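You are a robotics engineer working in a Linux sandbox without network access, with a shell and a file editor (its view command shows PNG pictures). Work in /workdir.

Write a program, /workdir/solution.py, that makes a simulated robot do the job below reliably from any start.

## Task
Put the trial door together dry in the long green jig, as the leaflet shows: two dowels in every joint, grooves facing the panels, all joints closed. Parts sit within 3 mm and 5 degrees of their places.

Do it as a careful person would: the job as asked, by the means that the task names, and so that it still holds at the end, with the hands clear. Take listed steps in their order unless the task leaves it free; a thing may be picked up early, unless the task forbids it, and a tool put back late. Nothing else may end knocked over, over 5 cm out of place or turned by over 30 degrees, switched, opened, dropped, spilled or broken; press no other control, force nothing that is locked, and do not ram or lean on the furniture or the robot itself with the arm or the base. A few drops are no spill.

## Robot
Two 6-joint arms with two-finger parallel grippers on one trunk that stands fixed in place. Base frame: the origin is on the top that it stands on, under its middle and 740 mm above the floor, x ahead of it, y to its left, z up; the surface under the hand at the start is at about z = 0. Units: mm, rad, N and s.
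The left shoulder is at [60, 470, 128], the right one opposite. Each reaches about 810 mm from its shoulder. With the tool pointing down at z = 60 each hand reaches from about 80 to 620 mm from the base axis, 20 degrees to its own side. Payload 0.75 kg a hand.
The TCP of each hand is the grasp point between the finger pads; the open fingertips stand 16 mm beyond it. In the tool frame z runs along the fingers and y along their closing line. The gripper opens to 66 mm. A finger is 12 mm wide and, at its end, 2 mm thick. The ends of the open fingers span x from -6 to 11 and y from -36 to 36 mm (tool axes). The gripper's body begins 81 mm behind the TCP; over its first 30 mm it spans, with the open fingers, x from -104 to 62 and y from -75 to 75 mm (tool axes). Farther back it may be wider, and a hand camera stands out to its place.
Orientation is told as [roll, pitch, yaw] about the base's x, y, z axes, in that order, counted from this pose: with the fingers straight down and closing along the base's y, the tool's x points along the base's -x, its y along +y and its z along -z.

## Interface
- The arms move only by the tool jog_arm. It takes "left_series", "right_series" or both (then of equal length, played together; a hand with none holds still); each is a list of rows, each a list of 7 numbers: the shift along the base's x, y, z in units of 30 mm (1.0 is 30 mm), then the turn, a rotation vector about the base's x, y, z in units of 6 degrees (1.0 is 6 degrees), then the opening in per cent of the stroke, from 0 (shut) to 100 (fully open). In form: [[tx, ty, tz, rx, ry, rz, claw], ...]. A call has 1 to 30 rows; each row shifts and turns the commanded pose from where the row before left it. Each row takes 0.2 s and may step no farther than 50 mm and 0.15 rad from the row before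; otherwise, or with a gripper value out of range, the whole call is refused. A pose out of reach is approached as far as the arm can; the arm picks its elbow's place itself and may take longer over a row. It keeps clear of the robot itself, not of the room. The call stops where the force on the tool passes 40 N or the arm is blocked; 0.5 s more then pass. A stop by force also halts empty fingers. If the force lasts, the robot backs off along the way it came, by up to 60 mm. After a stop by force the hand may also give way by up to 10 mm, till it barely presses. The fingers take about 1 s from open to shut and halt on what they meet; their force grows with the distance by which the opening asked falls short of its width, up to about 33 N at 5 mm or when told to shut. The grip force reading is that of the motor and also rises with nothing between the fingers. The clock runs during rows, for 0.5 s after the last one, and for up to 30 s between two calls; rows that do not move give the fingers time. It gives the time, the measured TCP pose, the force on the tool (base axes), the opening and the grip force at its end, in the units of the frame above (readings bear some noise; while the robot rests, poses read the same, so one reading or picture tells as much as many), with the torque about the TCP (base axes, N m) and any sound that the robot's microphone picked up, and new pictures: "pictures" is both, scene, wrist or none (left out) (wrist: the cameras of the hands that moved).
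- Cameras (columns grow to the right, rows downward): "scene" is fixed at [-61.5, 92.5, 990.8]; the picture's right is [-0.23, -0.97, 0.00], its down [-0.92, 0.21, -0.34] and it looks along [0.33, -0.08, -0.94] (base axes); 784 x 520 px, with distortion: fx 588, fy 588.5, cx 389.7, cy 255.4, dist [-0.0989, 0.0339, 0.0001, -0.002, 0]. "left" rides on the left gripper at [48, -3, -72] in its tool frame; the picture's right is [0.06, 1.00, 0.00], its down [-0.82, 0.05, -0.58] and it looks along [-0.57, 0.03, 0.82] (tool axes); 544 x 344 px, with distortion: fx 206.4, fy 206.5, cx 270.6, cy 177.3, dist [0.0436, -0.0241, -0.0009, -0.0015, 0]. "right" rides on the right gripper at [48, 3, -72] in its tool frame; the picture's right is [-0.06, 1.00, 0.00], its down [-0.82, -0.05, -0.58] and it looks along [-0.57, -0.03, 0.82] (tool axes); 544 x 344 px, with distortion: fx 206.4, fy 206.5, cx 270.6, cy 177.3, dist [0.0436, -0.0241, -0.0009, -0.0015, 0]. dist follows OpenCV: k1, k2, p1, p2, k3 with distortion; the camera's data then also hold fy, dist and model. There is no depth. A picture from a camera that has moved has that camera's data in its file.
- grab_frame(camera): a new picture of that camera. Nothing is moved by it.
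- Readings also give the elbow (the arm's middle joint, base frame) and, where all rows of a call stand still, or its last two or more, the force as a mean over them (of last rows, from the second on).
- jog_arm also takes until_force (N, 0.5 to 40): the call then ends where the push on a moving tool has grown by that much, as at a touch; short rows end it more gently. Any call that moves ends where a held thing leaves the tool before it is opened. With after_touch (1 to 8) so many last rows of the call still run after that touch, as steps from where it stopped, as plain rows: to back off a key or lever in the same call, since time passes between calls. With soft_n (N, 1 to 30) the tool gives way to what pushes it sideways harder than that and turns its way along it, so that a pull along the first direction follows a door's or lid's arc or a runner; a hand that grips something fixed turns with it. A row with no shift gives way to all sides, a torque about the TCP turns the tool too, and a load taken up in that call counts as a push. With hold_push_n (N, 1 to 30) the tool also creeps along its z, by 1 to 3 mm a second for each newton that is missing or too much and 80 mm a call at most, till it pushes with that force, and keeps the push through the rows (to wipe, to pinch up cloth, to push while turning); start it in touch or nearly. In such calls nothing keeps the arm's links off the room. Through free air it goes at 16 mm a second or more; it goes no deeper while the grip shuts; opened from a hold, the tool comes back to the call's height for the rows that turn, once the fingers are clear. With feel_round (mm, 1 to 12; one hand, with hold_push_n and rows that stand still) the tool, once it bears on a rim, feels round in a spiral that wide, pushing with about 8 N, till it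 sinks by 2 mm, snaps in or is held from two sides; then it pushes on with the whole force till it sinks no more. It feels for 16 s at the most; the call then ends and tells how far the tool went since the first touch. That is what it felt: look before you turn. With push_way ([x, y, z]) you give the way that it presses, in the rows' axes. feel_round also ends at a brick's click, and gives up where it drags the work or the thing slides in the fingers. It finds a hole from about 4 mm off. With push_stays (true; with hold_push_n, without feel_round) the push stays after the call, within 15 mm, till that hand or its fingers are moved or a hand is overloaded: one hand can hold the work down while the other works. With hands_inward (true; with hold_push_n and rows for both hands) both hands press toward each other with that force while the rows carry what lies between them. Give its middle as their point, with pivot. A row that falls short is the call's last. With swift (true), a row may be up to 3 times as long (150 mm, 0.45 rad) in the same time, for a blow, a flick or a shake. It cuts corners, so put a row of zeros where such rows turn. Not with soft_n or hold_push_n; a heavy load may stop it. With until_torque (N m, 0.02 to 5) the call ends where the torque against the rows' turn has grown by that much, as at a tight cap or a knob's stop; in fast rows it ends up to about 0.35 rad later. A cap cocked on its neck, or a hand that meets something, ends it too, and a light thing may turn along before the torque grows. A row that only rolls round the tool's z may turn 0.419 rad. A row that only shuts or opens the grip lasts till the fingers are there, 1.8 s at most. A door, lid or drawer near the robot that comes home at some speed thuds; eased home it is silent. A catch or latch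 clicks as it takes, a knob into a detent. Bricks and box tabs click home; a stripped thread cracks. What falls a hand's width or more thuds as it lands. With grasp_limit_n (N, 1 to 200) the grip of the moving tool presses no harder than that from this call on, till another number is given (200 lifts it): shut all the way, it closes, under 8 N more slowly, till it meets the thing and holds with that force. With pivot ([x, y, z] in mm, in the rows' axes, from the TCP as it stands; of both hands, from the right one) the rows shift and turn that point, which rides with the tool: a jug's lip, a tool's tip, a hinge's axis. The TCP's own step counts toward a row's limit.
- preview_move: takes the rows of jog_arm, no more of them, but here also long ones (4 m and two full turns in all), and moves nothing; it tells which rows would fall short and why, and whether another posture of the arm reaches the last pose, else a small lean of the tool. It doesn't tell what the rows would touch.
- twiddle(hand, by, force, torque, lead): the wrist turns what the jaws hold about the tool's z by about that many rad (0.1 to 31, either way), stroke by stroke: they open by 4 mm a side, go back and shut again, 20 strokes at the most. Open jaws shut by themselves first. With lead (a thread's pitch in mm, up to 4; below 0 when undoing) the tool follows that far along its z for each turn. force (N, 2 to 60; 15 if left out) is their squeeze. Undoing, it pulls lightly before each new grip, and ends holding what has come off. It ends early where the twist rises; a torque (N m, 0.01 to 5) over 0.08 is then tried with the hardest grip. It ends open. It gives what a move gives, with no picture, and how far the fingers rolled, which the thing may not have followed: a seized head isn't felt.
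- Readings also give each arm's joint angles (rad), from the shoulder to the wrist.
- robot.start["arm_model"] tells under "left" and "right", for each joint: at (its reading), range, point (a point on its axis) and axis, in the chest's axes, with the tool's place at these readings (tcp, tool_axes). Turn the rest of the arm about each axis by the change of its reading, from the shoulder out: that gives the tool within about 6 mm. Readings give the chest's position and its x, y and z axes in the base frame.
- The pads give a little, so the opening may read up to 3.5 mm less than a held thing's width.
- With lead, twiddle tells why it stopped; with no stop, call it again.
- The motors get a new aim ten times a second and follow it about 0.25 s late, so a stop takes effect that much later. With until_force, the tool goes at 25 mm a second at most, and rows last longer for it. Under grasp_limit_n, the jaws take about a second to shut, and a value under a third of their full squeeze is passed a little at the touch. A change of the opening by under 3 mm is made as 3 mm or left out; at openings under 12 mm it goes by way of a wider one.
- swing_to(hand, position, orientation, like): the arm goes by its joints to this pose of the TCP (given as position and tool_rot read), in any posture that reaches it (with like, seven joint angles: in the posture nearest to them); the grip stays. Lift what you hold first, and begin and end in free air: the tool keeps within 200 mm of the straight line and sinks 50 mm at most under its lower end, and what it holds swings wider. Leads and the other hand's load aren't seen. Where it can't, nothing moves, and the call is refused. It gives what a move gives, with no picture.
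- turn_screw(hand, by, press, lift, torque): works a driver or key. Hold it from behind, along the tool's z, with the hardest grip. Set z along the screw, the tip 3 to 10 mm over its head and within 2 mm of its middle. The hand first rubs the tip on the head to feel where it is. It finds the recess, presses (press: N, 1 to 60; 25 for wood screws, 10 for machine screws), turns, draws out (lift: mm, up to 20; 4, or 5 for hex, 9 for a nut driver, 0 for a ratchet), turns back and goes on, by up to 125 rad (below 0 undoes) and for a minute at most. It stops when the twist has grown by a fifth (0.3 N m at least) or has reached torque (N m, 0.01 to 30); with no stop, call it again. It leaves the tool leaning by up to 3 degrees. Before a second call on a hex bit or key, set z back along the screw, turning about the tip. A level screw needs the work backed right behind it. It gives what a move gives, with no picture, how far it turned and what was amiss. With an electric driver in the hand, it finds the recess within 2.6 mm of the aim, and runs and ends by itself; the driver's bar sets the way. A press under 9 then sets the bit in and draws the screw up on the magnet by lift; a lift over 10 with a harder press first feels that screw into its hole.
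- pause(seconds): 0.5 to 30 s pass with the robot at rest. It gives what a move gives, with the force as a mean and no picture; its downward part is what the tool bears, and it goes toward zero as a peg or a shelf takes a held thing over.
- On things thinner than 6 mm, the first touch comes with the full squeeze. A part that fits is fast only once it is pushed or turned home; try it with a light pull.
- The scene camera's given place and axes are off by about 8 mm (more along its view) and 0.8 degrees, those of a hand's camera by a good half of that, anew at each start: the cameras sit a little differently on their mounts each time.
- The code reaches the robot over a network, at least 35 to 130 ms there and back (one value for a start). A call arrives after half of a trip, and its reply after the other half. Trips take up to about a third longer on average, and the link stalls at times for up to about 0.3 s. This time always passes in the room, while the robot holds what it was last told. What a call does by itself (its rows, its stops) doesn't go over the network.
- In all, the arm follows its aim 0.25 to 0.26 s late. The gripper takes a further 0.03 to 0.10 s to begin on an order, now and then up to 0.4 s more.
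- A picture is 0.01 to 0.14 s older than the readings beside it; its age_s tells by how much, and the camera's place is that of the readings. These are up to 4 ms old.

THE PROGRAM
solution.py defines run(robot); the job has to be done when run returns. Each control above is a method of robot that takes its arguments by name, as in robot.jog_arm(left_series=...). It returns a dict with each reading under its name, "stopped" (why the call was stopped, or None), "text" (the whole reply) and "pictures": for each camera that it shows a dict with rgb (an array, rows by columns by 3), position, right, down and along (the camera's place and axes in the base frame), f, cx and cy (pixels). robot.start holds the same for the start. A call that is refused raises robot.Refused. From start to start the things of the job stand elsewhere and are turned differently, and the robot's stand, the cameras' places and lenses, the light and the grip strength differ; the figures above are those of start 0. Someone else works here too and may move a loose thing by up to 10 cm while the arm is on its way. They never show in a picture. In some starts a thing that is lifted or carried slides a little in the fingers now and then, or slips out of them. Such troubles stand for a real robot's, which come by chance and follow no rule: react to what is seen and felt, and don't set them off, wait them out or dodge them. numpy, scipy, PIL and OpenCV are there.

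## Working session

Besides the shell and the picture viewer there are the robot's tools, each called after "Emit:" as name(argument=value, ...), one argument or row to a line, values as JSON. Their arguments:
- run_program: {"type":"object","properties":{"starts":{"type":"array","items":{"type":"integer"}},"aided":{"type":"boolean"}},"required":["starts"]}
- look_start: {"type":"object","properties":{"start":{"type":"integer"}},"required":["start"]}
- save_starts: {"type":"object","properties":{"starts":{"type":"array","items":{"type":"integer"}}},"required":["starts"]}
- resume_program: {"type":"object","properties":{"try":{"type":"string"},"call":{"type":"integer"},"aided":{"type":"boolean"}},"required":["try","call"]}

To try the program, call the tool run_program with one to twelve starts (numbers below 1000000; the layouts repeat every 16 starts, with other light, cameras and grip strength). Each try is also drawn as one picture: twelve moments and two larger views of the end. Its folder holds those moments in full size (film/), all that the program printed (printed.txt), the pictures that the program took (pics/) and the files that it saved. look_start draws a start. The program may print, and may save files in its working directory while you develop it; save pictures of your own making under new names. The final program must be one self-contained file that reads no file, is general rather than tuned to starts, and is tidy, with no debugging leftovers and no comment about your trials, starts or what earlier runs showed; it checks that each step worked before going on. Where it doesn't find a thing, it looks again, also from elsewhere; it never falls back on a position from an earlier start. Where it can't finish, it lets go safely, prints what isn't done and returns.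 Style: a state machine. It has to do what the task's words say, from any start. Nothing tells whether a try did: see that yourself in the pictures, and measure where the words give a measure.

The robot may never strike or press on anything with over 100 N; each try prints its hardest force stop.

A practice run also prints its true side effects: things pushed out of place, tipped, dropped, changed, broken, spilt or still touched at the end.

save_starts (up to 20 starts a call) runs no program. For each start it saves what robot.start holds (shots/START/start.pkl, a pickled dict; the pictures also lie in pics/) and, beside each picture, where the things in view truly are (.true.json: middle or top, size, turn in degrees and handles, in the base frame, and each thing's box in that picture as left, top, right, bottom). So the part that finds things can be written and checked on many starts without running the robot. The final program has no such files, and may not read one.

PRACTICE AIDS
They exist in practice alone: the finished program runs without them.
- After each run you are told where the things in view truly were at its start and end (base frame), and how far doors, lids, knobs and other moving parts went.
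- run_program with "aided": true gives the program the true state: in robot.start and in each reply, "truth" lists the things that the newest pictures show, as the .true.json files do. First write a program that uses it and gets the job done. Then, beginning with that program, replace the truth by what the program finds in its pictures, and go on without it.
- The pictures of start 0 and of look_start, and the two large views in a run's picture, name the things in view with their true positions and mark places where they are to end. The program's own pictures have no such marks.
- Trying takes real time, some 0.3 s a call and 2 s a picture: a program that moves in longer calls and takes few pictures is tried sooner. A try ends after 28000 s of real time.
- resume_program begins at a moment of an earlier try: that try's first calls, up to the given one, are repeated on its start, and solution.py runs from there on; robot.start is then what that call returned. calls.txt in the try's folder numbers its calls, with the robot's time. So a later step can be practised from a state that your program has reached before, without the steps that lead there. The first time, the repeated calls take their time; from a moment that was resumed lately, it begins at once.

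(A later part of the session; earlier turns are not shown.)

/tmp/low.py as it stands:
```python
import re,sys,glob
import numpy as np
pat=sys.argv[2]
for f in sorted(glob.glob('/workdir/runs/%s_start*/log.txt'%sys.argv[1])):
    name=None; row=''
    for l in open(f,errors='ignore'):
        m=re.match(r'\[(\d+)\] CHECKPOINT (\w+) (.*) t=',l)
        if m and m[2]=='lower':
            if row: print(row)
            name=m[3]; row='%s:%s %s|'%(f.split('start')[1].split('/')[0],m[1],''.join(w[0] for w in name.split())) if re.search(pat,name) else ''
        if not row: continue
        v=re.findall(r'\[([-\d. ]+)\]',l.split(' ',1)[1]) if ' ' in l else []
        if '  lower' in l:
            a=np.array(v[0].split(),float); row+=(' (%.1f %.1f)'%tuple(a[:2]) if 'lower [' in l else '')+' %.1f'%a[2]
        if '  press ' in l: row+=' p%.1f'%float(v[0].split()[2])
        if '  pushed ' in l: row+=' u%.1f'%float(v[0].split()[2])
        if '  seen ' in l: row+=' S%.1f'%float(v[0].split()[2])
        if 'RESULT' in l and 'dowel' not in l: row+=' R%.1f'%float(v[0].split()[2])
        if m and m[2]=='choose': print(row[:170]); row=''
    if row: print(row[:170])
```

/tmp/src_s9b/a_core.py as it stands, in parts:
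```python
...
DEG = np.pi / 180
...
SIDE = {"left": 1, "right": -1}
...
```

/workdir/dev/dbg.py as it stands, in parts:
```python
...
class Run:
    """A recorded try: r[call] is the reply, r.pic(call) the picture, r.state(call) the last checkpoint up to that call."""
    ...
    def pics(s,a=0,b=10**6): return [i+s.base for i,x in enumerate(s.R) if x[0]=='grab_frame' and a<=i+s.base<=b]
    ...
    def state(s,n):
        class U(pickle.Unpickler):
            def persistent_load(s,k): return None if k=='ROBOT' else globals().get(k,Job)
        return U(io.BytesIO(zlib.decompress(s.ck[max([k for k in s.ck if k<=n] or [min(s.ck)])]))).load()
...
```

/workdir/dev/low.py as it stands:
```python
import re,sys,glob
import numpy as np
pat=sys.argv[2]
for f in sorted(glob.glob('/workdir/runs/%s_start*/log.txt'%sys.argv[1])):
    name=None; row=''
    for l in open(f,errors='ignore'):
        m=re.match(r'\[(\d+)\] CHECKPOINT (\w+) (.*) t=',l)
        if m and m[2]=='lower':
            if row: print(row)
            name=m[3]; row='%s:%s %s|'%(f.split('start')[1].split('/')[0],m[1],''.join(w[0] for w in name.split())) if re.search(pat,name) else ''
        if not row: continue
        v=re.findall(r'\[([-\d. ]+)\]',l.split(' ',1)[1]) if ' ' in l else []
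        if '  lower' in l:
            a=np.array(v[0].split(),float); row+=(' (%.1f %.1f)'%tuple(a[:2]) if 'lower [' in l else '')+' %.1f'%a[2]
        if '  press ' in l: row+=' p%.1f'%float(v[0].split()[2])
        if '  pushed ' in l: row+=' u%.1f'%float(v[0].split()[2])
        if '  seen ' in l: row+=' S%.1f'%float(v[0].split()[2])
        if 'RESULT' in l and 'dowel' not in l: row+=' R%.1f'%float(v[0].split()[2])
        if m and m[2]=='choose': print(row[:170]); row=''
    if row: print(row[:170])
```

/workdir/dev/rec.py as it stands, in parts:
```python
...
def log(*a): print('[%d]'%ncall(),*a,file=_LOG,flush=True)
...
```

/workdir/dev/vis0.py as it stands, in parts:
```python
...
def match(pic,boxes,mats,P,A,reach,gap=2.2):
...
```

```bash
cd /workdir && grep -n "SLIDE_HEIGHT" runs/029_start12/solution.py | head -4; dev/lr 029_start12 395 430 150 | grep -v "lead\|fit" | cut -c1-150 | head -50; dev/lr 033_start17 395 450 150 | grep -v "lead\|fit" | cut -c1-150 | head -70
```

```text
1061:SLIDE_HEIGHT = 27.0  # above its seat, at which a part is slid onto its neighbour
1189:        return self.seat() @ pose((0, side * (gap + 4), SLIDE_HEIGHT + 2)) @ turn(-3.5 * DEG * side * X, self.lip())
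1451:        lifted, top = pose(SLIDE_HEIGHT * Z), lip + 150 * Z
1632:                up = SLIDE_HEIGHT if piece.sideways else piece.entry + 6
[396] look [0.85 0.9 0.85 0. 0. 0.86 0.91]
[396] align [ 3.72 -2.35 -0.8 0.18 0.22 0.08]
[396] TROUBLE slide the part cannot be brought into line
[396] ## recover left panel t=860
[399] look [0.85 0.89 0.85 0. 0. 0.89 0.93]
[400] ## carry left panel t=865
[404] look [0.84 0.89 0.85 0. 0. 0.88 0.98]
[404] held [ 2.43 5.3 0.74 2.16 -0.86 0.08]
[404] ## slide left panel t=867
[405] nudge [ 3.68 -1.78 -0.79 0.11 -0.61 -0.11]
[406] nudge [ 2.17 -1.31 -0.37 0.21 -0.45 0.11]
[407] nudge [ 2.27 -1.22 -0.26 0.23 -0.42 0.04]
[408] nudge [ 0.74 -1.22 0.69 0.34 -0.24 0.48]
[410] look [0.83 0.9 0.85 0. 0. 0.84 0.93]
[410] align [ 0.44 -1.11 1.4 0.42 -0.35 0.59]
[412] slid [ 2.03 3.72 2.46 3.32 0.04 -0.38] [ -6.9 -15.7 -6.3]
[414] look [0.85 0.88 0.69 0. 0. 0.85 0.94]
[414] slid [ 0.84 2.1 -0.22 2.61 0.21 -0.39]
[417] wider 25 0.9
[417] wider 5 0.93
[417] look [0.85 0.87 0.71 0. 0. 0.9 0.93]
[417] swung [-0.77 2.84 -4.44 0.14 0.09 -0.54] [-0.55 2.52 -4.43 0.14 0.09 -0.54] [5.53 8.36 6.2 ]
[417] ## poise left panel t=894
[418] nudge [ 0.96 2.29 10.96 0.32 0.02 0.26]
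[419] nudge [ 0.65 1.97 10. 0.53 0.02 0.09]
[420] nudge [-0.27 0.32 -4.19 -0.08 0.37 -0.01]
[421] nudge [-0.95 -1.65 -4.29 -0.36 0.5 0.13]
[423] wider 5 0.91
[423] wider 5 0.91
[423] wider 5 0.84
[423] look [0.83 0.89 0. 0. 0. 0.91 0.84]
[423] align [-1.23 -0.44 -4.24 0.14 0.43 0.12]
[424] nudge [ 0.06 -2.57 -3.15 -0.08 0.31 0.12]
[425] nudge [ 0.9 -2.27 -1.55 0.05 0.22 -0.07]
[426] nudge [ 0.2 -0.47 -0.58 0.43 0.35 0.22]
[428] wider 25 0.92
[428] wider 5 0.92
[428] look [0.83 0.9 0.92 0. 0. 0.88 0.92]
[428] align [-0.24 -1.14 -1.05 0.17 0.11 0.33]
[428] ## lower left panel t=905
[429] lower [-0.21 -0.86 5. 0.3 0.19 0.3 ] [ -7.6 -14. -5.7]
[430] lower 0 [-0.65 -1.89 1.95 0. 0.38 0.41] [-1.96 -4.14 3.65]
[430] ## push left panel t=910
[395] look [0.86 0.8 0.7 0. 0.5 0.88]
[395] wider 118.0 5 0.95
[395] look load 0.95
[395] align [-0. -5.88 -0.43 -2.44 -0.12 -0.15]
[396] nudge [ 1.76 -1.91 3.15 -0.4 -0.12 -0.55]
[397] nudge [-0.48 0.47 3.66 -0.03 -0.18 0.11]
[398] nudge [-0.48 0.47 3.45 -0.09 -0.33 0.17]
[399] nudge [-0.47 0.4 3.46 -0.1 -0.33 0.17]
[400] nudge [-0.39 0.46 3.45 -0.09 -0.34 0.17]
[401] nudge [-0.39 0.46 3.45 -0.09 -0.34 0.17]
[402] nudge [-0.39 0.46 3.45 -0.09 -0.34 0.17]
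[403] nudge [ 0.12 0.62 3.35 -0.07 -0.39 0.1 ]
[405] look [0.84 0.79 0.75 0. 0.73 0.85]
[405] look load 0.94
[405] align [ 0.59 -2.04 2.27 -0.8 -0.35 0.03]
[407] slid blind [ 1.32 3.53 -0.4 3.4 -0.15 -0.22] [-2.55 -5.32 -0.95]
[409] wider 42.0 -5 0.87
[409] look [0.85 0.8 0.73 0. 0.43 0.87]
[409] wider 118.0 25 0.8
[409] look load 0.8
[409] slid [ 0.63 -0.3 -1.68 2.13 0.18 -0.05] [ 1.11 -5.87] [-2.55 -5.32 -0.95]
[412] look [0.85 0.8 0.74 0. 0.68 0.84]
[412] look load 0.83
[412] slid [-0.27 1.28 -2.99 0.48 0.04 0.14] [-0.15 0.04] [-6.4 -9.58 -3.99]
[412] ## poise left panel t=945
[413] nudge [-0.76 -3.5 -5.62 -0.79 0.2 0.18]
[414] nudge [-0.45 -2.95 -2.96 -0.72 0.29 -0.09]
[415] nudge [-0.33 -2.61 -2.82 -0.6 0.16 -0.02]
[416] nudge [-0.35 -2.46 -2.13 -0.53 0.15 -0.03]
[417] nudge [-0.54 -2.41 -2.05 -0.54 0.08 -0.02]
[418] nudge [-0.54 -2.41 -2.05 -0.54 0.08 -0.02]
[419] nudge [-0.54 -2.41 -2.05 -0.54 0.08 -0.02]
[420] nudge [-0.74 -2.62 -2.27 -0.61 0.04 0.02]
[422] wider 42.0 -5 0.9
[422] look [0.84 0.8 0.11 0. 0.75 0.9 ]
[422] wider 118.0 -5 0.79
[422] look load 0.79
[422] align [-0.29 -2.19 -1.81 -0.63 -0.11 0.01]
[423] nudge [-0.3 -1.23 -4.97 -0.54 -0.14 -0.25]
[424] nudge [-1.5 -3.13 -3.67 -0.57 -0.17 0.03]
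[425] nudge [-0.67 -3.28 -3.02 -0.53 -0.25 0.15]
[426] nudge [-0.48 -2.25 -3.63 -0.39 -0.19 0.07]
[427] nudge [-0.56 -2.19 -2.15 -0.37 0.02 -0.18]
[428] nudge [ 1.23 -0.86 -0.5 0.21 0.1 0.04]
[429] nudge [ 0.86 -0.98 -1.49 0.12 0.07 0.08]
[431] wider 42.0 -5 0.94
[431] look [0.84 0.81 0.1 0. 0.33 0.94]
[431] look load 0.8
[431] align [ 0.99 -2.19 -2.08 -0.29 0.1 0.03]
[432] nudge [ 0.99 -1.59 -2.01 -0.3 -0.15 0.05]
[433] nudge [ 0.54 -1.85 -1.2 -0.2 -0.28 0.28]
[434] nudge [ 0.64 -0.65 -4.31 0.01 -0.16 -0.1 ]
[435] nudge [-0.54 -2.2 -1.56 0.12 -0.09 -0.2 ]
[436] nudge [ 0.27 -2.17 -6.27 0.09 -0.38 -0.28]
[437] nudge [-1.73 -2.88 -5.87 -0. -0.12 -0.07]
[438] nudge [-0.32 -2.92 -4.7 -0.11 -0.05 0.28]
[439] nudge [-0.17 -2.16 -0.79 -0. 0.15 -0.12]
[441] look [0.84 0.81 0.03 0. 0.64 0.92]
[441] look load 0.83
[441] align [ 0.56 -1.92 -0.78 -0.04 0.03 -0.14]
[442] nudge [-0.22 -2.36 -2. -0.05 -0.05 0.56]
[443] nudge [ 0.18 -1.46 -1.13 0.19 0.3 -0.04]
[444] nudge [ 0.29 -1.29 -1.21 0.21 0.28 -0.06]
[445] nudge [ 0.46 -1.31 -1.2 0.2 0.23 -0.04]
[446] nudge [ 0.46 -1.31 -1.2 0.2 0.23 -0.04]
[447] nudge [ 0.46 -1.31 -1.2 0.2 0.23 -0.04]
[448] nudge [ 0.26 -1.95 -2.34 0.09 0.16 0.13]
[449] nudge [ 0.05 -1.73 -1.82 0.28 0.03 0.24]
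```

```bash
cd /workdir && cat dev/sh.py dev/z.py; python3 dev/sh.py 033_start21 2 1.5 359 360 394 395
```

```text
"""sh.py run cols scale call... : overlays of the world as it stood after each picture (call suffixed r = raw)"""
exec(open('/workdir/dev/dbg.py').read()); exec(open('/workdir/dev/x0.py').read())
r=Run(sys.argv[1]); ims=[]; sc=float(sys.argv[3])
for a in sys.argv[4:]:
    a,*c=a.split(':'); n=int(a.rstrip('r')); p=r.pic(n)
    if a.endswith('r'): im=cv2.resize(p.rgb,None,fx=sc,fy=sc,interpolation=cv2.INTER_CUBIC)
    else:
        s=r.state(n); w=getattr(s,'w',None) or s.world; w.mask(p); im=overlay(w,p,sc)
    if c: c=list(map(int,c[0].split(','))); im=crop(im,c[:2],c[2:],sc)
    ims.append(label(im,n))
sheet(ims,int(sys.argv[2]))
"""z.py cols scale half run:call[o][@z] ...: crops round the present seat (o = overlay)"""
exec(open('/workdir/dev/dbg.py').read())
ims=[]; sc=float(sys.argv[2]); half=int(sys.argv[3]); R={}
for a in sys.argv[4:]:
    if ':' in a: name,a=a.split(':')
    a,*z=a.split('@'); r=R.setdefault(name,None) or Run(name); R[name]=r
    n=int(a.rstrip('o')); j=r.state(n); w=j.world; p=r.pic(n,w)
    im=overlay(w,p,sc) if a.endswith('o') else cv2.resize(p.rgb,None,fx=sc,fy=sc,interpolation=cv2.INTER_CUBIC)
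    cam=w.camera(p)[0]; pt=np.array([0,0,float(z[0]) if z else 25.])+j.lip()
    c=p.pixels(apply(inv(cam)@j.seat(),pt)); im=crop(im,c,(half,half),sc)
    if cam[2,1]>0: im=im[::-1,::-1]
    ims.append(label(im,name[-1]+':'+str(n)))
sheet(ims,int(sys.argv[1]))
```

View /workdir/pics/a.png

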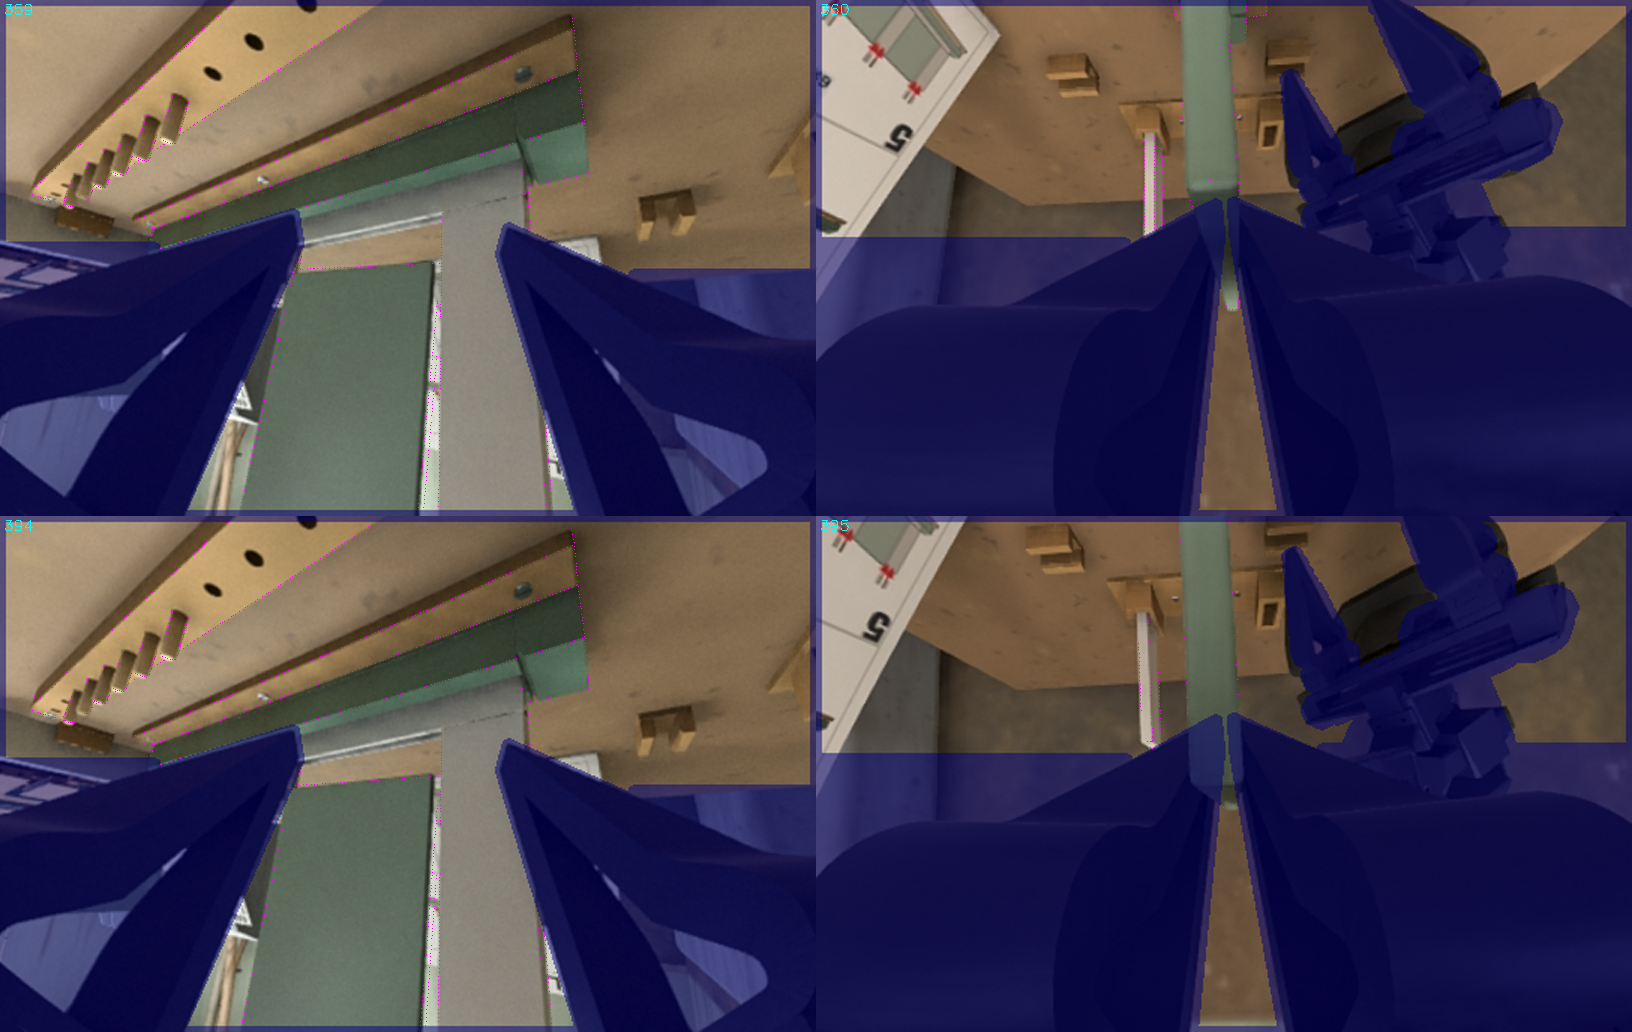

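```bash
cd /workdir && cat > /tmp/ld.py <<'EOF'
import re,glob,numpy as np
np.set_printoptions(precision=2,suppress=True,linewidth=200)
for f in sorted(glob.glob('runs/033_start*/log.txt')):
    D={'left':[],'right':[]}; nn=[]; cnt=0
    for l in open(f):
        if 'CHECKPOINT slide' in l: break
        m=re.match(r'\[(\d+)\] +lead (\w+) \[(.*)\] \[(.*)\]',l)
        if m: D[m[2]].append([np.array(m[3].split(),float),np.array(m[4].split(),float)])
        cnt+=' nudge' in l
    for h in D:
        a=np.array(D[h]); s,r=a[:,0],a[:,1]
        print(f[9:16],h[0],len(a),cnt,'mid',np.array([np.mean(r[s[:,j]!=0,j]) for j in range(6)]),'half',np.array([np.mean((r*s)[s[:,j]!=0,j]) for j in range(6)]),'sd',np.array([np.std(r[s[:,j]!=0,j]) for j in range(6)]))
EOF
python3 /tmp/ld.py | head -12; cat > /tmp/tr.py <<'EOF'
exec(open('/workdir/dev/dbg.py').read())
for name,calls in (('033_start17',(330,430,620)),('033_start22',(380,600,1000,1300,1500)),('033_start27',(380,700,990)),('033_start24',(330,550))):
    r=Run(name)
    for n in calls:
        j=r.state(n); print(name,n,*[(j.rig.arms[h].trim/DEG)[:,:5].ravel() for h in SIDE])
EOF
python3 /tmp/tr.py
```

```text
start16 l 114 55 mid [ 0.01  0.02 -0.01 -0.01  0.01  0.04] half [ 0.01 -0.02  0.02 -0.02 -0.    0.04] sd [0.12 0.18 0.32 0.17 0.23 0.24]
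start16 r 69 55 mid [-0.03 -0.03  0.03 -0.02  0.01 -0.  ] half [ 0.03 -0.06 -0.01 -0.02  0.01  0.07] sd [0.16 0.26 0.3  0.23 0.23 0.29]
start17 l 85 21 mid [ 0.01 -0.01  0.01  0.   -0.01 -0.  ] half [-0.01 -0.04  0.   -0.   -0.01 -0.  ] sd [0.13 0.17 0.21 0.15 0.2  0.2 ]
start17 r 48 21 mid [-0.01 -0.01  0.   -0.01  0.03 -0.06] half [-0.01  0.06  0.   -0.01 -0.04  0.04] sd [0.13 0.19 0.33 0.25 0.22 0.32]
start19 l 96 46 mid [-0.   -0.01  0.01  0.02 -0.   -0.01] half [ 0.01 -0.02 -0.03 -0.02 -0.    0.02] sd [0.11 0.18 0.31 0.17 0.24 0.23]
start19 r 73 46 mid [ 0.02 -0.02 -0.02 -0.02  0.02 -0.02] half [ 0.01  0.05  0.03 -0.04  0.02 -0.01] sd [0.12 0.15 0.25 0.18 0.2  0.25]
start20 l 95 29 mid [-0.02  0.01 -0.01  0.01 -0.01 -0.  ] half [ 0.01  0.02 -0.01  0.01 -0.    0.02] sd [0.07 0.15 0.25 0.22 0.22 0.24]
start20 r 52 29 mid [-0.01 -0.02 -0.01 -0.03  0.01 -0.02] half [ 0.   -0.02 -0.   -0.04 -0.    0.03] sd [0.1  0.15 0.15 0.23 0.21 0.24]
start21 l 85 19 mid [-0.   -0.06  0.08  0.01 -0.03 -0.01] half [ 0.01 -0.04 -0.01 -0.05  0.02 -0.03] sd [0.12 0.21 0.34 0.15 0.23 0.19]
start21 r 44 19 mid [-0.03 -0.02  0.02 -0.01 -0.01  0.01] half [ 0.01  0.03 -0.06  0.02  0.02  0.1 ] sd [0.14 0.17 0.33 0.27 0.23 0.3 ]
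start22 l 104 38 mid [-0.   -0.01 -0.01  0.01  0.    0.01] half [ 0.03  0.02  0.03 -0.02  0.02  0.  ] sd [0.14 0.15 0.19 0.17 0.21 0.24]
start22 r 44 38 mid [ 0.01  0.03 -0.01 -0.04  0.01  0.03] half [ 0.01  0.07  0.07  0.01 -0.01  0.1 ] sd [0.11 0.33 0.63 0.28 0.35 0.3 ]
033_start17 330 [ 0.02 -0.04  0.03 -0.   -0.05 -0.02 -0.04  0.02 -0.02  0.01] [-0.03 -0.02  0.01  0.    0.02  0.01  0.08  0.   -0.02 -0.09]
033_start17 430 [ 0.   -0.03  0.03  0.   -0.03 -0.03 -0.07 -0.01 -0.01 -0.03] [ 0.06  0.09  0.07 -0.05 -0.03  0.08  0.17  0.04  0.01  0.06]
033_start17 620 [-0.   -0.05  0.06 -0.04 -0.03 -0.02 -0.09 -0.02  0.01 -0.03] [-0.05 -0.   -0.04 -0.09 -0.02  0.17  0.04  0.02  0.17  0.01]
033_start22 380 [ 0.01 -0.01 -0.01  0.    0.01  0.06  0.02  0.04 -0.02  0.04] [ 0.02 -0.01  0.09 -0.02 -0.04  0.01  0.03 -0.01  0.01 -0.07]
033_start22 600 [-0.01 -0.01 -0.01  0.02  0.01  0.05  0.02  0.04 -0.03  0.03] [-0.09  0.11 -0.04 -0.12  0.    0.24  0.09  0.05  0.05  0.01]
033_start22 1000 [-0.    0.02 -0.02  0.01  0.04  0.03 -0.    0.05 -0.02  0.03] [-0.03 -0.11 -0.08  0.02  0.08  0.09  0.16 -0.04 -0.01  0.02]
033_start22 1300 [0.02 0.07 0.01 0.03 0.09 0.01 0.03 0.07 0.02 0.01] [-0.02  0.04  0.14 -0.16  0.05  0.05  0.08  0.1   0.14 -0.01]
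033_start22 1500 [0.02 0.07 0.01 0.03 0.09 0.01 0.03 0.07 0.02 0.01] [-0.01 -0.07  0.08  0.05  0.02  0.04  0.06  0.07 -0.    0.01]
033_start27 380 [ 0.01 -0.01 -0.01 -0.    0.03  0.02  0.01 -0.02 -0.11  0.07] [ 0.03  0.08  0.09 -0.01 -0.02  0.01  0.09 -0.02  0.   -0.04]
033_start27 700 [ 0.01 -0.04  0.03 -0.06  0.02  0.02  0.01 -0.04 -0.05  0.03] [ 0.04 -0.   -0.    0.06  0.1   0.04  0.02 -0.01  0.08  0.  ]
033_start27 990 [-0.02 -0.05  0.09 -0.03 -0.02  0.02 -0.06 -0.09 -0.06  0.02] [-0.01  0.02 -0.01  0.03  0.05  0.02  0.01 -0.06 -0.04 -0.01]
033_start24 330 [-0.01 -0.04  0.02 -0.05 -0.01  0.06  0.01  0.03 -0.   -0.04] [-0.01  0.01 -0.02 -0.    0.01  0.01 -0.01 -0.05 -0.   -0.01]
033_start24 550 [-0.03 -0.03 -0.04 -0.04  0.03  0.04 -0.   -0.01  0.   -0.04] [ 0.02 -0.06  0.04  0.    0.08  0.05  0.09  0.02  0.03  0.01]
```

```bash
cd /workdir && python3 dev/low.py 033 'dowel under' | awk '{print NF-4}' | sort -n | uniq -c | tr '\n' ';'; echo; python3 dev/low.py 033 'dowel under' | head -8; python3 dev/low.py 033 '^(left|right|muntin|dowel in|bott)' | cut -c1-130 | grep -v ' [lr]p|'
```

```text
     10 5;     19 6;     29 7;     10 8;      2 9;      1 10;
16:95 dutls| (-0.2 -0.9) 12.9 12.8 p11.8 p9.7 p5.0 p1.9 p1.8
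16:134 dutls| (0.5 -0.8) 12.8 12.7 p11.8 p9.9 p7.7 p3.1 p1.5 p1.3
16:173 dutm| (0.6 0.7) 12.7 10.0 p7.7 p1.7 p1.5
16:227 dutm| (0.3 -0.0) 12.2 11.5 p9.7 p4.2 p1.6 p1.2 p1.3
16:284 dutrs| (0.7 0.8) 13.6 12.5 p12.4 p9.0 p4.2 p1.7 p1.6
16:328 dutrs| (-0.3 -0.1) 12.7 12.3 p10.6 p10.2 p10.1 p2.8 p2.0 p2.0
17:77 dutls| (-0.3 -0.3) 12.7 11.8 p10.5 p7.9 p3.6 p2.1 p2.0
17:124 dutls| (-0.0 0.3) 12.6 12.5 p11.8 p11.0 p10.3 p4.7 p2.2 p2.2
16:51 br| (0.0 0.6) 21.1 14.7 u0.1 S-0.2 R-0.5
16:372 rs| (-0.6 -0.4) 18.9 14.9 u15.3 S16.7 R15.7 p13.7 p10.4 p4.5 p0.5 R0.1
16:865 m| (0.6 -0.6) 18.9 17.4 u16.1 u12.9 u12.3 S13.5 R12.9 p10.1 p3.0 p0.7 R0.8
17:48 br| (-0.1 0.9) 18.9 12.1 u4.1 u-0.5 S-0.1 R-0.8
17:317 ls| (0.1 -0.5) 18.1 17.9 u15.8 u12.3 u9.3 u6.7 S8.1 R8.0 p8.9 p6.8 p1.8 p1.2 p1.1 R0.1
17:502 m| (0.1 -0.5) 19.2 16.8 u15.9 S16.6 R16.3 p13.5 p7.8 p0.4 R-0.3
19:77 br| (0.2 -0.0) 19.0 9.5 u-0.2 S-0.0 R-0.2
19:369 rs| (0.4 -0.6) 18.4 15.7 u14.8 S15.0 R14.7 p12.3 p6.6 p0.5 R0.1
19:523 m| (-0.0 0.3) 18.4 16.1 u15.8 S17.1 R16.4 p13.1 p13.3 p6.5 p0.1 R0.1
20:54 br| (0.2 0.6) 20.4 12.8 u2.4 u-0.0 S0.0 R-0.1
20:323 rs| (-0.3 0.3) 18.1 16.0 u15.8 S14.5 R14.6 p11.3 p4.2 p-0.0 R0.1
20:479 m| (0.6 -0.1) 21.2 18.7 15.5 u14.8 S16.4 R15.7 p12.7 p9.4 p0.5 R0.2
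21:58 br| (0.6 0.1) 22.4 16.6 u4.4 u-0.3 S-0.1 R0.1
21:309 ls| (-0.1 1.0) 17.8 17.0 u14.5 u10.8 u9.4 u5.2 S6.8 R7.0 p6.4 p2.1 p0.4 R0.1
22:56 br| (-0.1 0.0) 20.1 14.0 u4.2 u1.2 S-0.1 R-0.1
22:347 ls| (-0.2 -0.3) 18.0 15.8 u13.7 u6.9 u6.4 S7.1 R6.9 p5.0 p0.3 R-0.0
22:712 m| (-0.1 -1.1) 18.0 15.4 u14.5 S14.9 R14.5 p12.7 p4.3 p0.7 R0.1
22:884 rs| (0.3 -0.6) 21.0 18.3 16.5 u15.7 S16.4 R15.6 p13.0 p8.4 p0.1 R0.0
22:938 ditls| (0.8 -0.9) 16.7 12.2 p1.4 p1.2 p1.1
22:983 ditls| (0.5 -0.5) 18.0 14.3 p0.9 p0.2
22:1025 ditm| (0.0 -0.6) 17.6 15.5 p15.2 p14.0 p1.3 p1.0
22:1064 ditm| (-0.3 -0.8) 17.9 15.6 p15.8 p4.4 p-20.7 p-0.4
22:1113 ditrs| (0.6 0.7) 18.1 15.7 p13.6 p8.7 p0.8 p0.6
22:1158 ditrs| (-0.3 0.2) 18.4 15.6 p15.3 p14.7 p14.3 p13.8 p13.3 p12.7 p4.7 p-0.0
23:56 br| (-0.1 0.4) 22.5 17.9 u5.8 u0.7 S0.1 R-0.1
24:51 br| (0.1 0.4) 19.4 11.2 u1.1 S0.5 R-0.3
24:318 ls| (0.4 -0.4) 18.1 16.2 u13.5 u7.1 u6.4 S7.9 R7.4 p3.9 p0.3 R0.1
24:449 m| (0.2 0.1) 20.8 20.6 20.3
24:463 m| (-0.5 -0.7) 20.1 18.0 u17.2 S18.2 R17.5 p14.6 p11.6 p11.3 p5.0 p0.5 R0.1
26:54 br| (0.5 0.1) 20.7 14.6 u9.9 u-0.9 S-0.7 R-0.4
26:331 rs| (0.6 0.5) 17.7 16.1 u15.6 S15.8 R15.7 p13.3 p10.6 p4.3 p0.5 R0.4
26:554 m| (-0.0 0.2) 19.9 16.8 u16.5 S17.4 R16.7 p14.7 p14.0 p11.1 p7.0 p-0.1 R0.3
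27:51 br| (-0.7 0.3) 22.1 16.2 u8.4 u-0.2 S0.1 R-0.3
27:321 ls| (-0.5 0.4) 18.0 16.9 u15.5 u12.9 u12.3 S13.6 R13.4 p13.5 p12.2 p10.7 p7.4 p1.5 p0.1 R0.1
27:479 m| (0.2 -0.6) 18.1 16.0 u15.1 S16.5 R15.5 p11.1 p0.4 R0.1
27:685 rs| (0.1 -1.4) 21.8 18.1 u16.9 u13.9 u13.7 S14.5 R14.2 p12.0 p6.8 p0.9 p0.8 R0.2
27:737 ditls| (-0.1 -1.1) 18.0 14.7 p1.1 p0.7
27:781 ditls| (0.2 -0.6) 17.7 13.4 p0.8 p0.3
27:818 ditm| (0.3 -0.0) 18.4 15.7 p15.0 p4.4 p-23.5 p-0.1
27:865 ditm| (0.4 0.0) 18.8 16.5 p14.0 p5.6 p0.8
27:902 ditrs| (0.9 0.1) 16.8 14.8 p14.5 p13.3 p10.6 p2.7 p1.0 p0.8
27:949 ditrs| (0.7 -1.0) 19.0 16.3 p16.3 p15.8 p15.4 p14.6 p-13.3 p3.1 p-14.4 p-0.1
28:52 br| (-0.3 1.1) 18.8 12.6 u4.8 u0.1 S-0.1 R-0.2
28:331 ls| (-0.0 0.4) 17.8 17.4 u15.0 u12.8 u8.4 u6.8 S8.7 R8.5 p7.9 p3.5 p0.5 R-0.1
30:57 br| (0.3 2.2) 18.8 12.6 u7.5 u0.1 S-0.0 R-0.1
30:313 ls| (0.3 0.5) 18.2 15.5 u13.2 u6.8 u6.4 S7.1 R6.9 p3.8 p0.2 R0.0
30:433 m| (0.1 0.4) 18.0 15.4 u14.8 S15.3 R14.8 p10.4 p0.3 R-0.0
```

```bash
cd /workdir && dev/lr 033_start22 1062 1100 150 | grep -v "lead\|fit\|grip " | cut -c1-130; dev/lr 033_start27 816 850 150 | grep -v "lead\|fit\|grip " | cut -c1-130;  dev/lr 033_start27 949 1003 150 | grep -v "lead\|fit\|grip " | cut -c1-130
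```

```text
[1062] nudge [ 0.26 -0.09 1.39 -0.52 0.96 -0.21]
[1064] look [0.65 0.84 0. 0.88 0.74]
[1064] look load 0.75
[1064] align [ 0.1 0.01 1.22 -0.28 0.84 0.42]
[1064] ## lower dowel in the muntin t=2165
[1065] lower [-0.29 -0.82 17.85 -0.03 1.16 0.34] [-5.1 6.72 -2.68]
[1066] lower 0 [-0.6 -0.86 15.55 0.31 1.47 0.29] [-6.41 8.86 0.48]
[1066] ## push dowel in the muntin t=2170
[1068] ## release dowel in the muntin t=2173
[1072] wider 118.0 5 0.87
[1072] look [0.71 0.83 0. 0.87 0.75]
[1072] look door 0.57
[1072] stands [ 0.04 -0.14 15.72 0.16 0.83 0.01] [-0.06 -0.1 -0.79 0.46 0.08 -0.13]
[1072] ## press dowel in the muntin t=2176
[1076] press left 6.5 0.0 10 [-0.09 -1.8 15.81] [ 4.98 -8.53 19.79]
[1077] press left 6.5 0.0 14 [0.21 0.37 4.44] [ 1.56 -2.54 2.98]
[1078] press left 6.5 0.0 18 [ 2.51 1.39 -20.73] [-0.44 -0.49 1.13]
[1079] left at [ 2.57 1.45 -20.73]
[1081] TROUBLE press the fingers found nothing to press on
[1081] ## revisit dowel in the muntin t=2206
[1081] ## check dowel in the muntin t=2206
[1081] RESULT dowel in the muntin [ 0.52 -0.23 15.72 0.16 0.83 0.01] 1
[1081] ## press dowel in the muntin t=2206
[1086] press left 6.5 0.0 10 [ 2.18 -2.28 -0.42] [ 0.66 -0.97 1.82]
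[1088] left at [-1.06 1.5 -0.99]
[1090] ## check dowel in the muntin t=2225
[1090] RESULT dowel in the muntin [ 0.27 -0.06 0. 0.16 0.83 0.01] 1
[1090] ## choose dowel in the muntin t=2225
[1090] ## reach dowel in the right stile t=2225
[1093] look [0.91 0.77]
[1093] look part 0.77
[1093] ## grasp dowel in the right stile t=2236
[1097] width 4.5 26.7
[1097] ## hoist dowel in the right stile t=2244
[1100] look [0.89 0.82]
[1100] look load 0.67
[1100] held 55 [-0.01 1.46 -0.28 1.01 0.01 0. ]
[1100] ## carry dowel in the right stile t=2248
[816] nudge [-0.1 0.26 0.7 0.44 -0.11 -0.09]
[818] look [0.55 0.79 0. 0.82 0.9 ]
[818] look load 0.81
[818] align [-0.27 0.4 0.67 0.36 -0.18 -0.11]
[818] ## lower dowel in the muntin t=1776
[819] lower [ 0.33 -0.04 18.39 0.51 -0.14 -0.05] [-0.2 1.34 2.38]
[820] lower 0 [ 0.85 -0.11 15.7 0.72 -0.13 -0.05] [-3.43 5. 2.9 ]
[820] ## push dowel in the muntin t=1781
[822] ## release dowel in the muntin t=1784
[826] look [0.64 0.77 0. 0.78 0.89]
[826] look door 0.73
[826] stands [ 0.1 0.01 13.96 0.33 0.32 -0. ] [ 0.03 -0. -0.36 -0.19 0.21 0.2 ]
[826] ## press dowel in the muntin t=1787
[830] press left 6.5 0.0 10 [ 0.91 -1.65 15.01] [ 0.21 -0.73 13.44]
[831] press left 6.5 0.0 14 [0.88 1.31 4.4 ] [-1.81 2.76 -0.27]
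[832] press left 6.5 0.0 18 [ 1.71 -0.1 -23.49] [-2.29 2.85 -1.08]
[833] left at [ 0.93 -0.05 -22.9 ]
[835] TROUBLE press the fingers found nothing to press on
[835] ## revisit dowel in the muntin t=1816
[835] ## check dowel in the muntin t=1816
[835] RESULT dowel in the muntin [ 0.29 -0.18 13.96 0.33 0.32 -0. ] 1
[835] ## press dowel in the muntin t=1816
[839] press left 6.5 0.0 10 [ 1.28 -1.28 -0.07] [-1.68 2.42 -0.94]
[841] left at [-0.26 0.57 -0.92]
[843] ## check dowel in the muntin t=1833
[843] RESULT dowel in the muntin [ 0.16 -0.14 0. 0.33 0.32 -0. ] 1
[843] ## choose dowel in the muntin t=1833
[843] ## reach dowel in the muntin t=1833
[847] look [0.9 0.86]
[847] look part 0.89
[847] ## grasp dowel in the muntin t=1849
[849] width 4.6 33.0
[849] ## hoist dowel in the muntin t=1854
[949] look [0.73 0.82 0. 0.84]
[949] look load 0.87
[949] align [ 0.28 -0.35 -0. 0.84 -0.79 -0.22]
[949] ## lower dowel in the right stile t=2073
[950] lower [ 0.7 -0.96 19.02 0.81 -0.69 -0.31] [-4.55 -5.56 0.45]
[951] lower 0 [ 1.65 -0.79 16.34 0.52 -0.44 -0.37] [ 0.01 -0.84 8.5 ]
[951] ## push dowel in the right stile t=2078
[953] ## release dowel in the right stile t=2081
[957] look [0.59 0.78 0. 0.81]
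[957] look door 0.87
[957] stands [ 1.47 0.23 16.53 0.02 -0.5 0.01] [ 0.41 0.16 0.47 -0.88 5.24 0.12]
[957] ## press dowel in the right stile t=2084
[961] press right 6.1 0.0 10 [ 1.23 0.28 16.31] [-0.99 -1.74 9.93]
[962] press right 6.1 0.0 14 [ 1.29 1.44 15.83] [-1.77 -3.41 14.1 ]
[963] press right 6.1 0.0 18 [ 0.92 0.79 15.36] [-2.46 -5.45 16.15]
[964] press right 6.1 0.0 21 [ 2.43 1.1 14.59] [ 3.8 2.49 25.4 ]
[965] press right 6.1 0.0 24 [ 0.96 2.7 -13.29] [-6.74 -7.86 -3.84]
[966] left at [ 0.04 2.36 -12.13]
[968] TROUBLE press the fingers found nothing to press on
[968] ## revisit dowel in the right stile t=2126
[968] ## check dowel in the right stile t=2126
[968] RESULT dowel in the right stile [ 1.18 0.22 16.55 0.02 -0.5 0.01] 1
[968] ## press dowel in the right stile t=2126
[972] press right 6.1 0.0 10 [1.94 1.94 3.14] [-0.01 -0.87 1.43]
[973] press right 6.1 0.0 14 [ 1.42 2.03 -14.44] [1.29 1.54 3.79]
[974] left at [ 0.96 1.64 -14.13]
[976] TROUBLE press the fingers found nothing to press on
[976] ## revisit dowel in the right stile t=2148
[976] ## check dowel in the right stile t=2148
[976] RESULT dowel in the right stile [ 1.18 0.22 16.55 0.02 -0.5 0.01] 1
[976] ## press dowel in the right stile t=2148
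[980] press right 6.1 0.0 10 [ 1.2 2.38 -0.08] [-5.64 -7.4 -4.61]
[982] left at [ 0.03 -0.88 0.17]
[984] ## check dowel in the right stile t=2165
[984] RESULT dowel in the right stile [-0.19 -0.04 0.06 0.02 -0.5 0.01] 1
[984] ## choose dowel in the right stile t=2165
[984] ## revisit left stile t=2165
[985] watch right 180 45 72 12
[988] wider 118.0 25 0.69
[988] look [0.54 0.81 0. 0. 0. 0.69 0.48 0.3 ]
[988] wider 42.0 25 0.78
[988] look door 0.78
[988] ## check left stile t=2178
[990] look [0.55 0.81 0. 0. 0. 0.51 0.6 0.7 ]
[990] look door 0.78
[990] RESULT left stile [24.26 0.4 -0.35 -0.03 7.39 0.6 ] 0.78
[990] ## straighten left stile t=2178
[998] width 0.0 25.3
[998] TROUBLE straighten the fingers did not close on the part
[998] ## let_go left stile t=2193
[1000] ## revisit left stile t=2197
[1000] ## check left stile t=2197
[1002] look [0.51 0.79 0. 0. 0. 0.53 0.12 0.35]
[1002] wider 42.0 5 0.78
[1002] look door 0.78
[1002] RESULT left stile [28.34 0.53 -1.14 -0.07 8.56 0.44] 0.78
[1002] ## straighten left stile t=2197
```

```bash
cd /workdir && grep "stands" runs/033_start2[27]/log.txt | cut -c1-170; dev/lr 033_start27 863 925 150 | grep "lower\|press\|left at\|stands" | cut -c1-130; python3 dev/sh.py 033_start27 2 1.5 825 901 948 956
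```

```text
runs/033_start22/log.txt:[946]   stands [ 0.03  0.02  6.54 -0.63  0.06  0.  ] [ 0.3   0.35 -0.95  0.15  0.17  0.84]
runs/033_start22/log.txt:[991]   stands [ 0.04  0.01  9.2   0.02  0.24 -0.  ] [-0.03  0.01 -0.07 -0.08  0.2  -0.13]
runs/033_start22/log.txt:[1033]   stands [ 0.   -0.11 15.32  0.75  0.38  0.  ] [-0.02  0.   -0.47  0.21 -0.12  0.  ]
runs/033_start22/log.txt:[1072]   stands [ 0.04 -0.14 15.72  0.16  0.83  0.01] [-0.06 -0.1  -0.79  0.46  0.08 -0.13]
runs/033_start22/log.txt:[1121]   stands [ 0.99  0.11 14.11 -0.4  -0.23  0.03] [ 0.3   0.08 -0.25 -0.33  4.23  0.66]
runs/033_start22/log.txt:[1166]   stands [ 1.1   0.22 15.44 -0.83 -0.09  0.06] [ 0.25  0.02  0.27 -0.57  4.11  0.08]
runs/033_start27/log.txt:[745]   stands [ 0.05 -0.05  9.33  0.08  0.15  0.  ] [ 0.02 -0.08 -0.46  0.28  0.25 -0.48]
runs/033_start27/log.txt:[789]   stands [ 0.03  0.02  7.17 -0.01 -0.04  0.  ] [-0.01 -0.02 -0.14 -0.18  0.22 -0.17]
runs/033_start27/log.txt:[826]   stands [ 0.1   0.01 13.96  0.33  0.32 -0.  ] [ 0.03 -0.   -0.36 -0.19  0.21  0.2 ]
runs/033_start27/log.txt:[873]   stands [ 1.04 -0.05 14.7   0.15 -0.36 -0.01] [ 0.52  0.09 -0.49  0.28  4.3   0.05]
runs/033_start27/log.txt:[910]   stands [ 1.08  0.08 14.76 -0.18 -0.45  0.02] [ 0.51  0.01  0.16 -0.28  4.39  0.45]
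runs/033_start27/log.txt:[957]   stands [ 1.47  0.23 16.53  0.02 -0.5   0.01] [ 0.41  0.16  0.47 -0.88  5.24  0.12]
[865] ## lower dowel in the muntin t=1880
[866] lower [ 0.41 0.03 18.78 -0.47 -0.95 0.63] [-3.74 5.3 -0.05]
[867] lower 0 [ 0.66 -0.13 16.51 -0.26 -0.74 0.59] [-0.61 0.63 5.43]
[873] stands [ 1.04 -0.05 14.7 0.15 -0.36 -0.01] [ 0.52 0.09 -0.49 0.28 4.3 0.05]
[873] ## press dowel in the muntin t=1890
[877] press left 6.5 0.0 10 [ 1.03 -0.64 14. ] [-4.01 5.65 5.43]
[878] press left 6.5 0.0 14 [ 2.52 -0.16 5.63] [-3.36 4.99 6.71]
[879] press left 6.5 0.0 18 [1.88 0.16 0.78] [ 0.57 1.46 18.76]
[881] left at [-0.73 0.55 1.48]
[902] ## lower dowel in the right stile t=1961
[903] lower [ 0.86 0.14 16.75 0.62 -0.73 -0.25] [ 4.61 5.39 11.05]
[904] lower 0 [ 1.49 0.79 14.85 0.39 -0.71 -0.25] [0.71 0.08 9.39]
[910] stands [ 1.08 0.08 14.76 -0.18 -0.45 0.02] [ 0.51 0.01 0.16 -0.28 4.39 0.45]
[910] ## press dowel in the right stile t=1972
[914] press right 6.5 0.0 10 [ 1.5 1.02 14.47] [ 0.25 -0.72 11.21]
[915] press right 6.5 0.0 14 [ 3.42 1.05 13.28] [ 2.87 1.24 19.1 ]
[916] press right 6.5 0.0 18 [ 1.55 -0.73 10.63] [-4.19 -7.75 13.16]
[917] press right 6.5 0.0 21 [-0.6 0.23 2.71] [ 3.13 1.78 20.56]
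[918] press right 6.5 0.0 24 [-0.54 0.37 1.03] [ 6.64 3.97 34.94]
[919] press right 6.5 0.0 26 [-3.16 0.39 0.83] [-2.24 -4.21 25.6 ]
[921] left at [-0.71 1.15 1.74]
```

View /workdir/pics/a.png

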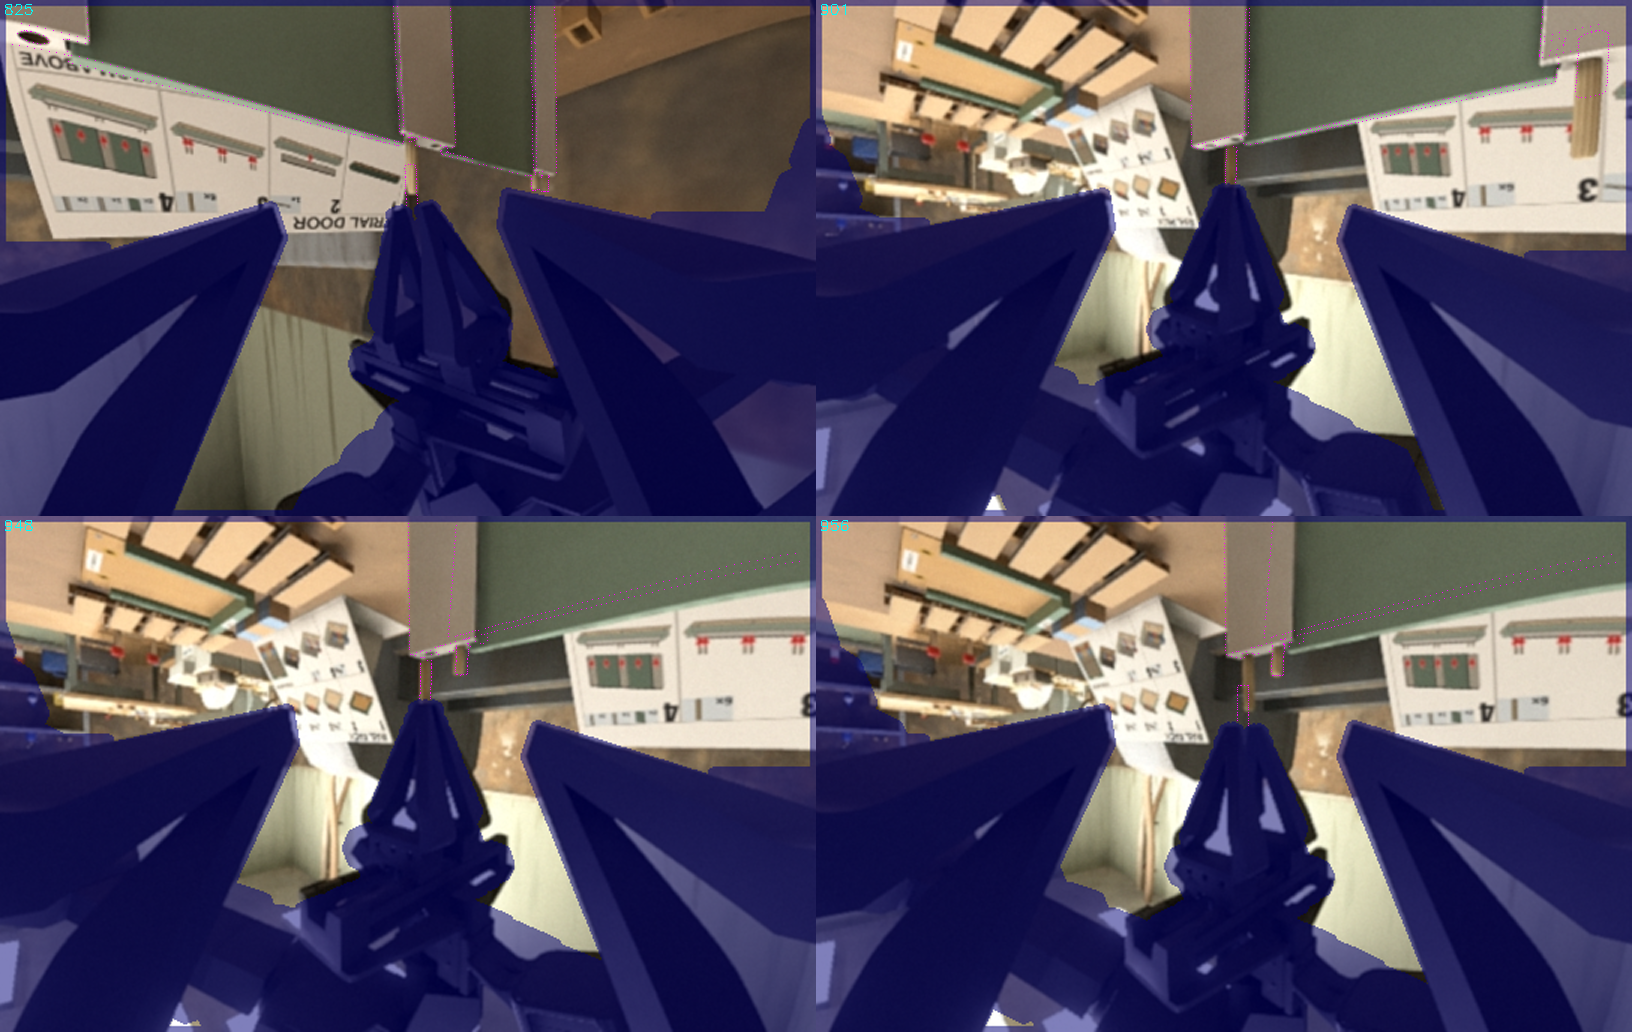

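```bash
cd /workdir && python3 - <<'EOF'
exec(open('/workdir/dev/dbg.py').read())
r=Run('033_start27'); print([(n,list(r[n]['pictures'])[0][0]) for n in r.pics(810,1003)])
EOF
python3 dev/sh.py 033_start27 3 1 864r 872r 873r 901r 987r 988r; cp pics/a.png pics/b.png
```

```text
[(812, 'r'), (813, 'l'), (817, 'r'), (818, 'l'), (825, 'r'), (826, 'l'), (847, 'l'), (852, 'l'), (857, 'r'), (858, 'l'), (861, 'r'), (862, 'l'), (864, 'r'), (865, 'l'), (872, 'r'), (873, 'l'), (886, 'r'), (892, 'r'), (897, 'l'), (898, 'r'), (901, 'l'), (902, 'r'), (909, 'l'), (910, 'r'), (927, 'r'), (935, 'r'), (940, 'l'), (941, 'r'), (948, 'l'), (949, 'r'), (956, 'l'), (957, 'r'), (987, 'r'), (988, 'l'), (989, 'r'), (990, 'l'), (1001, 'r'), (1002, 'l')]
```

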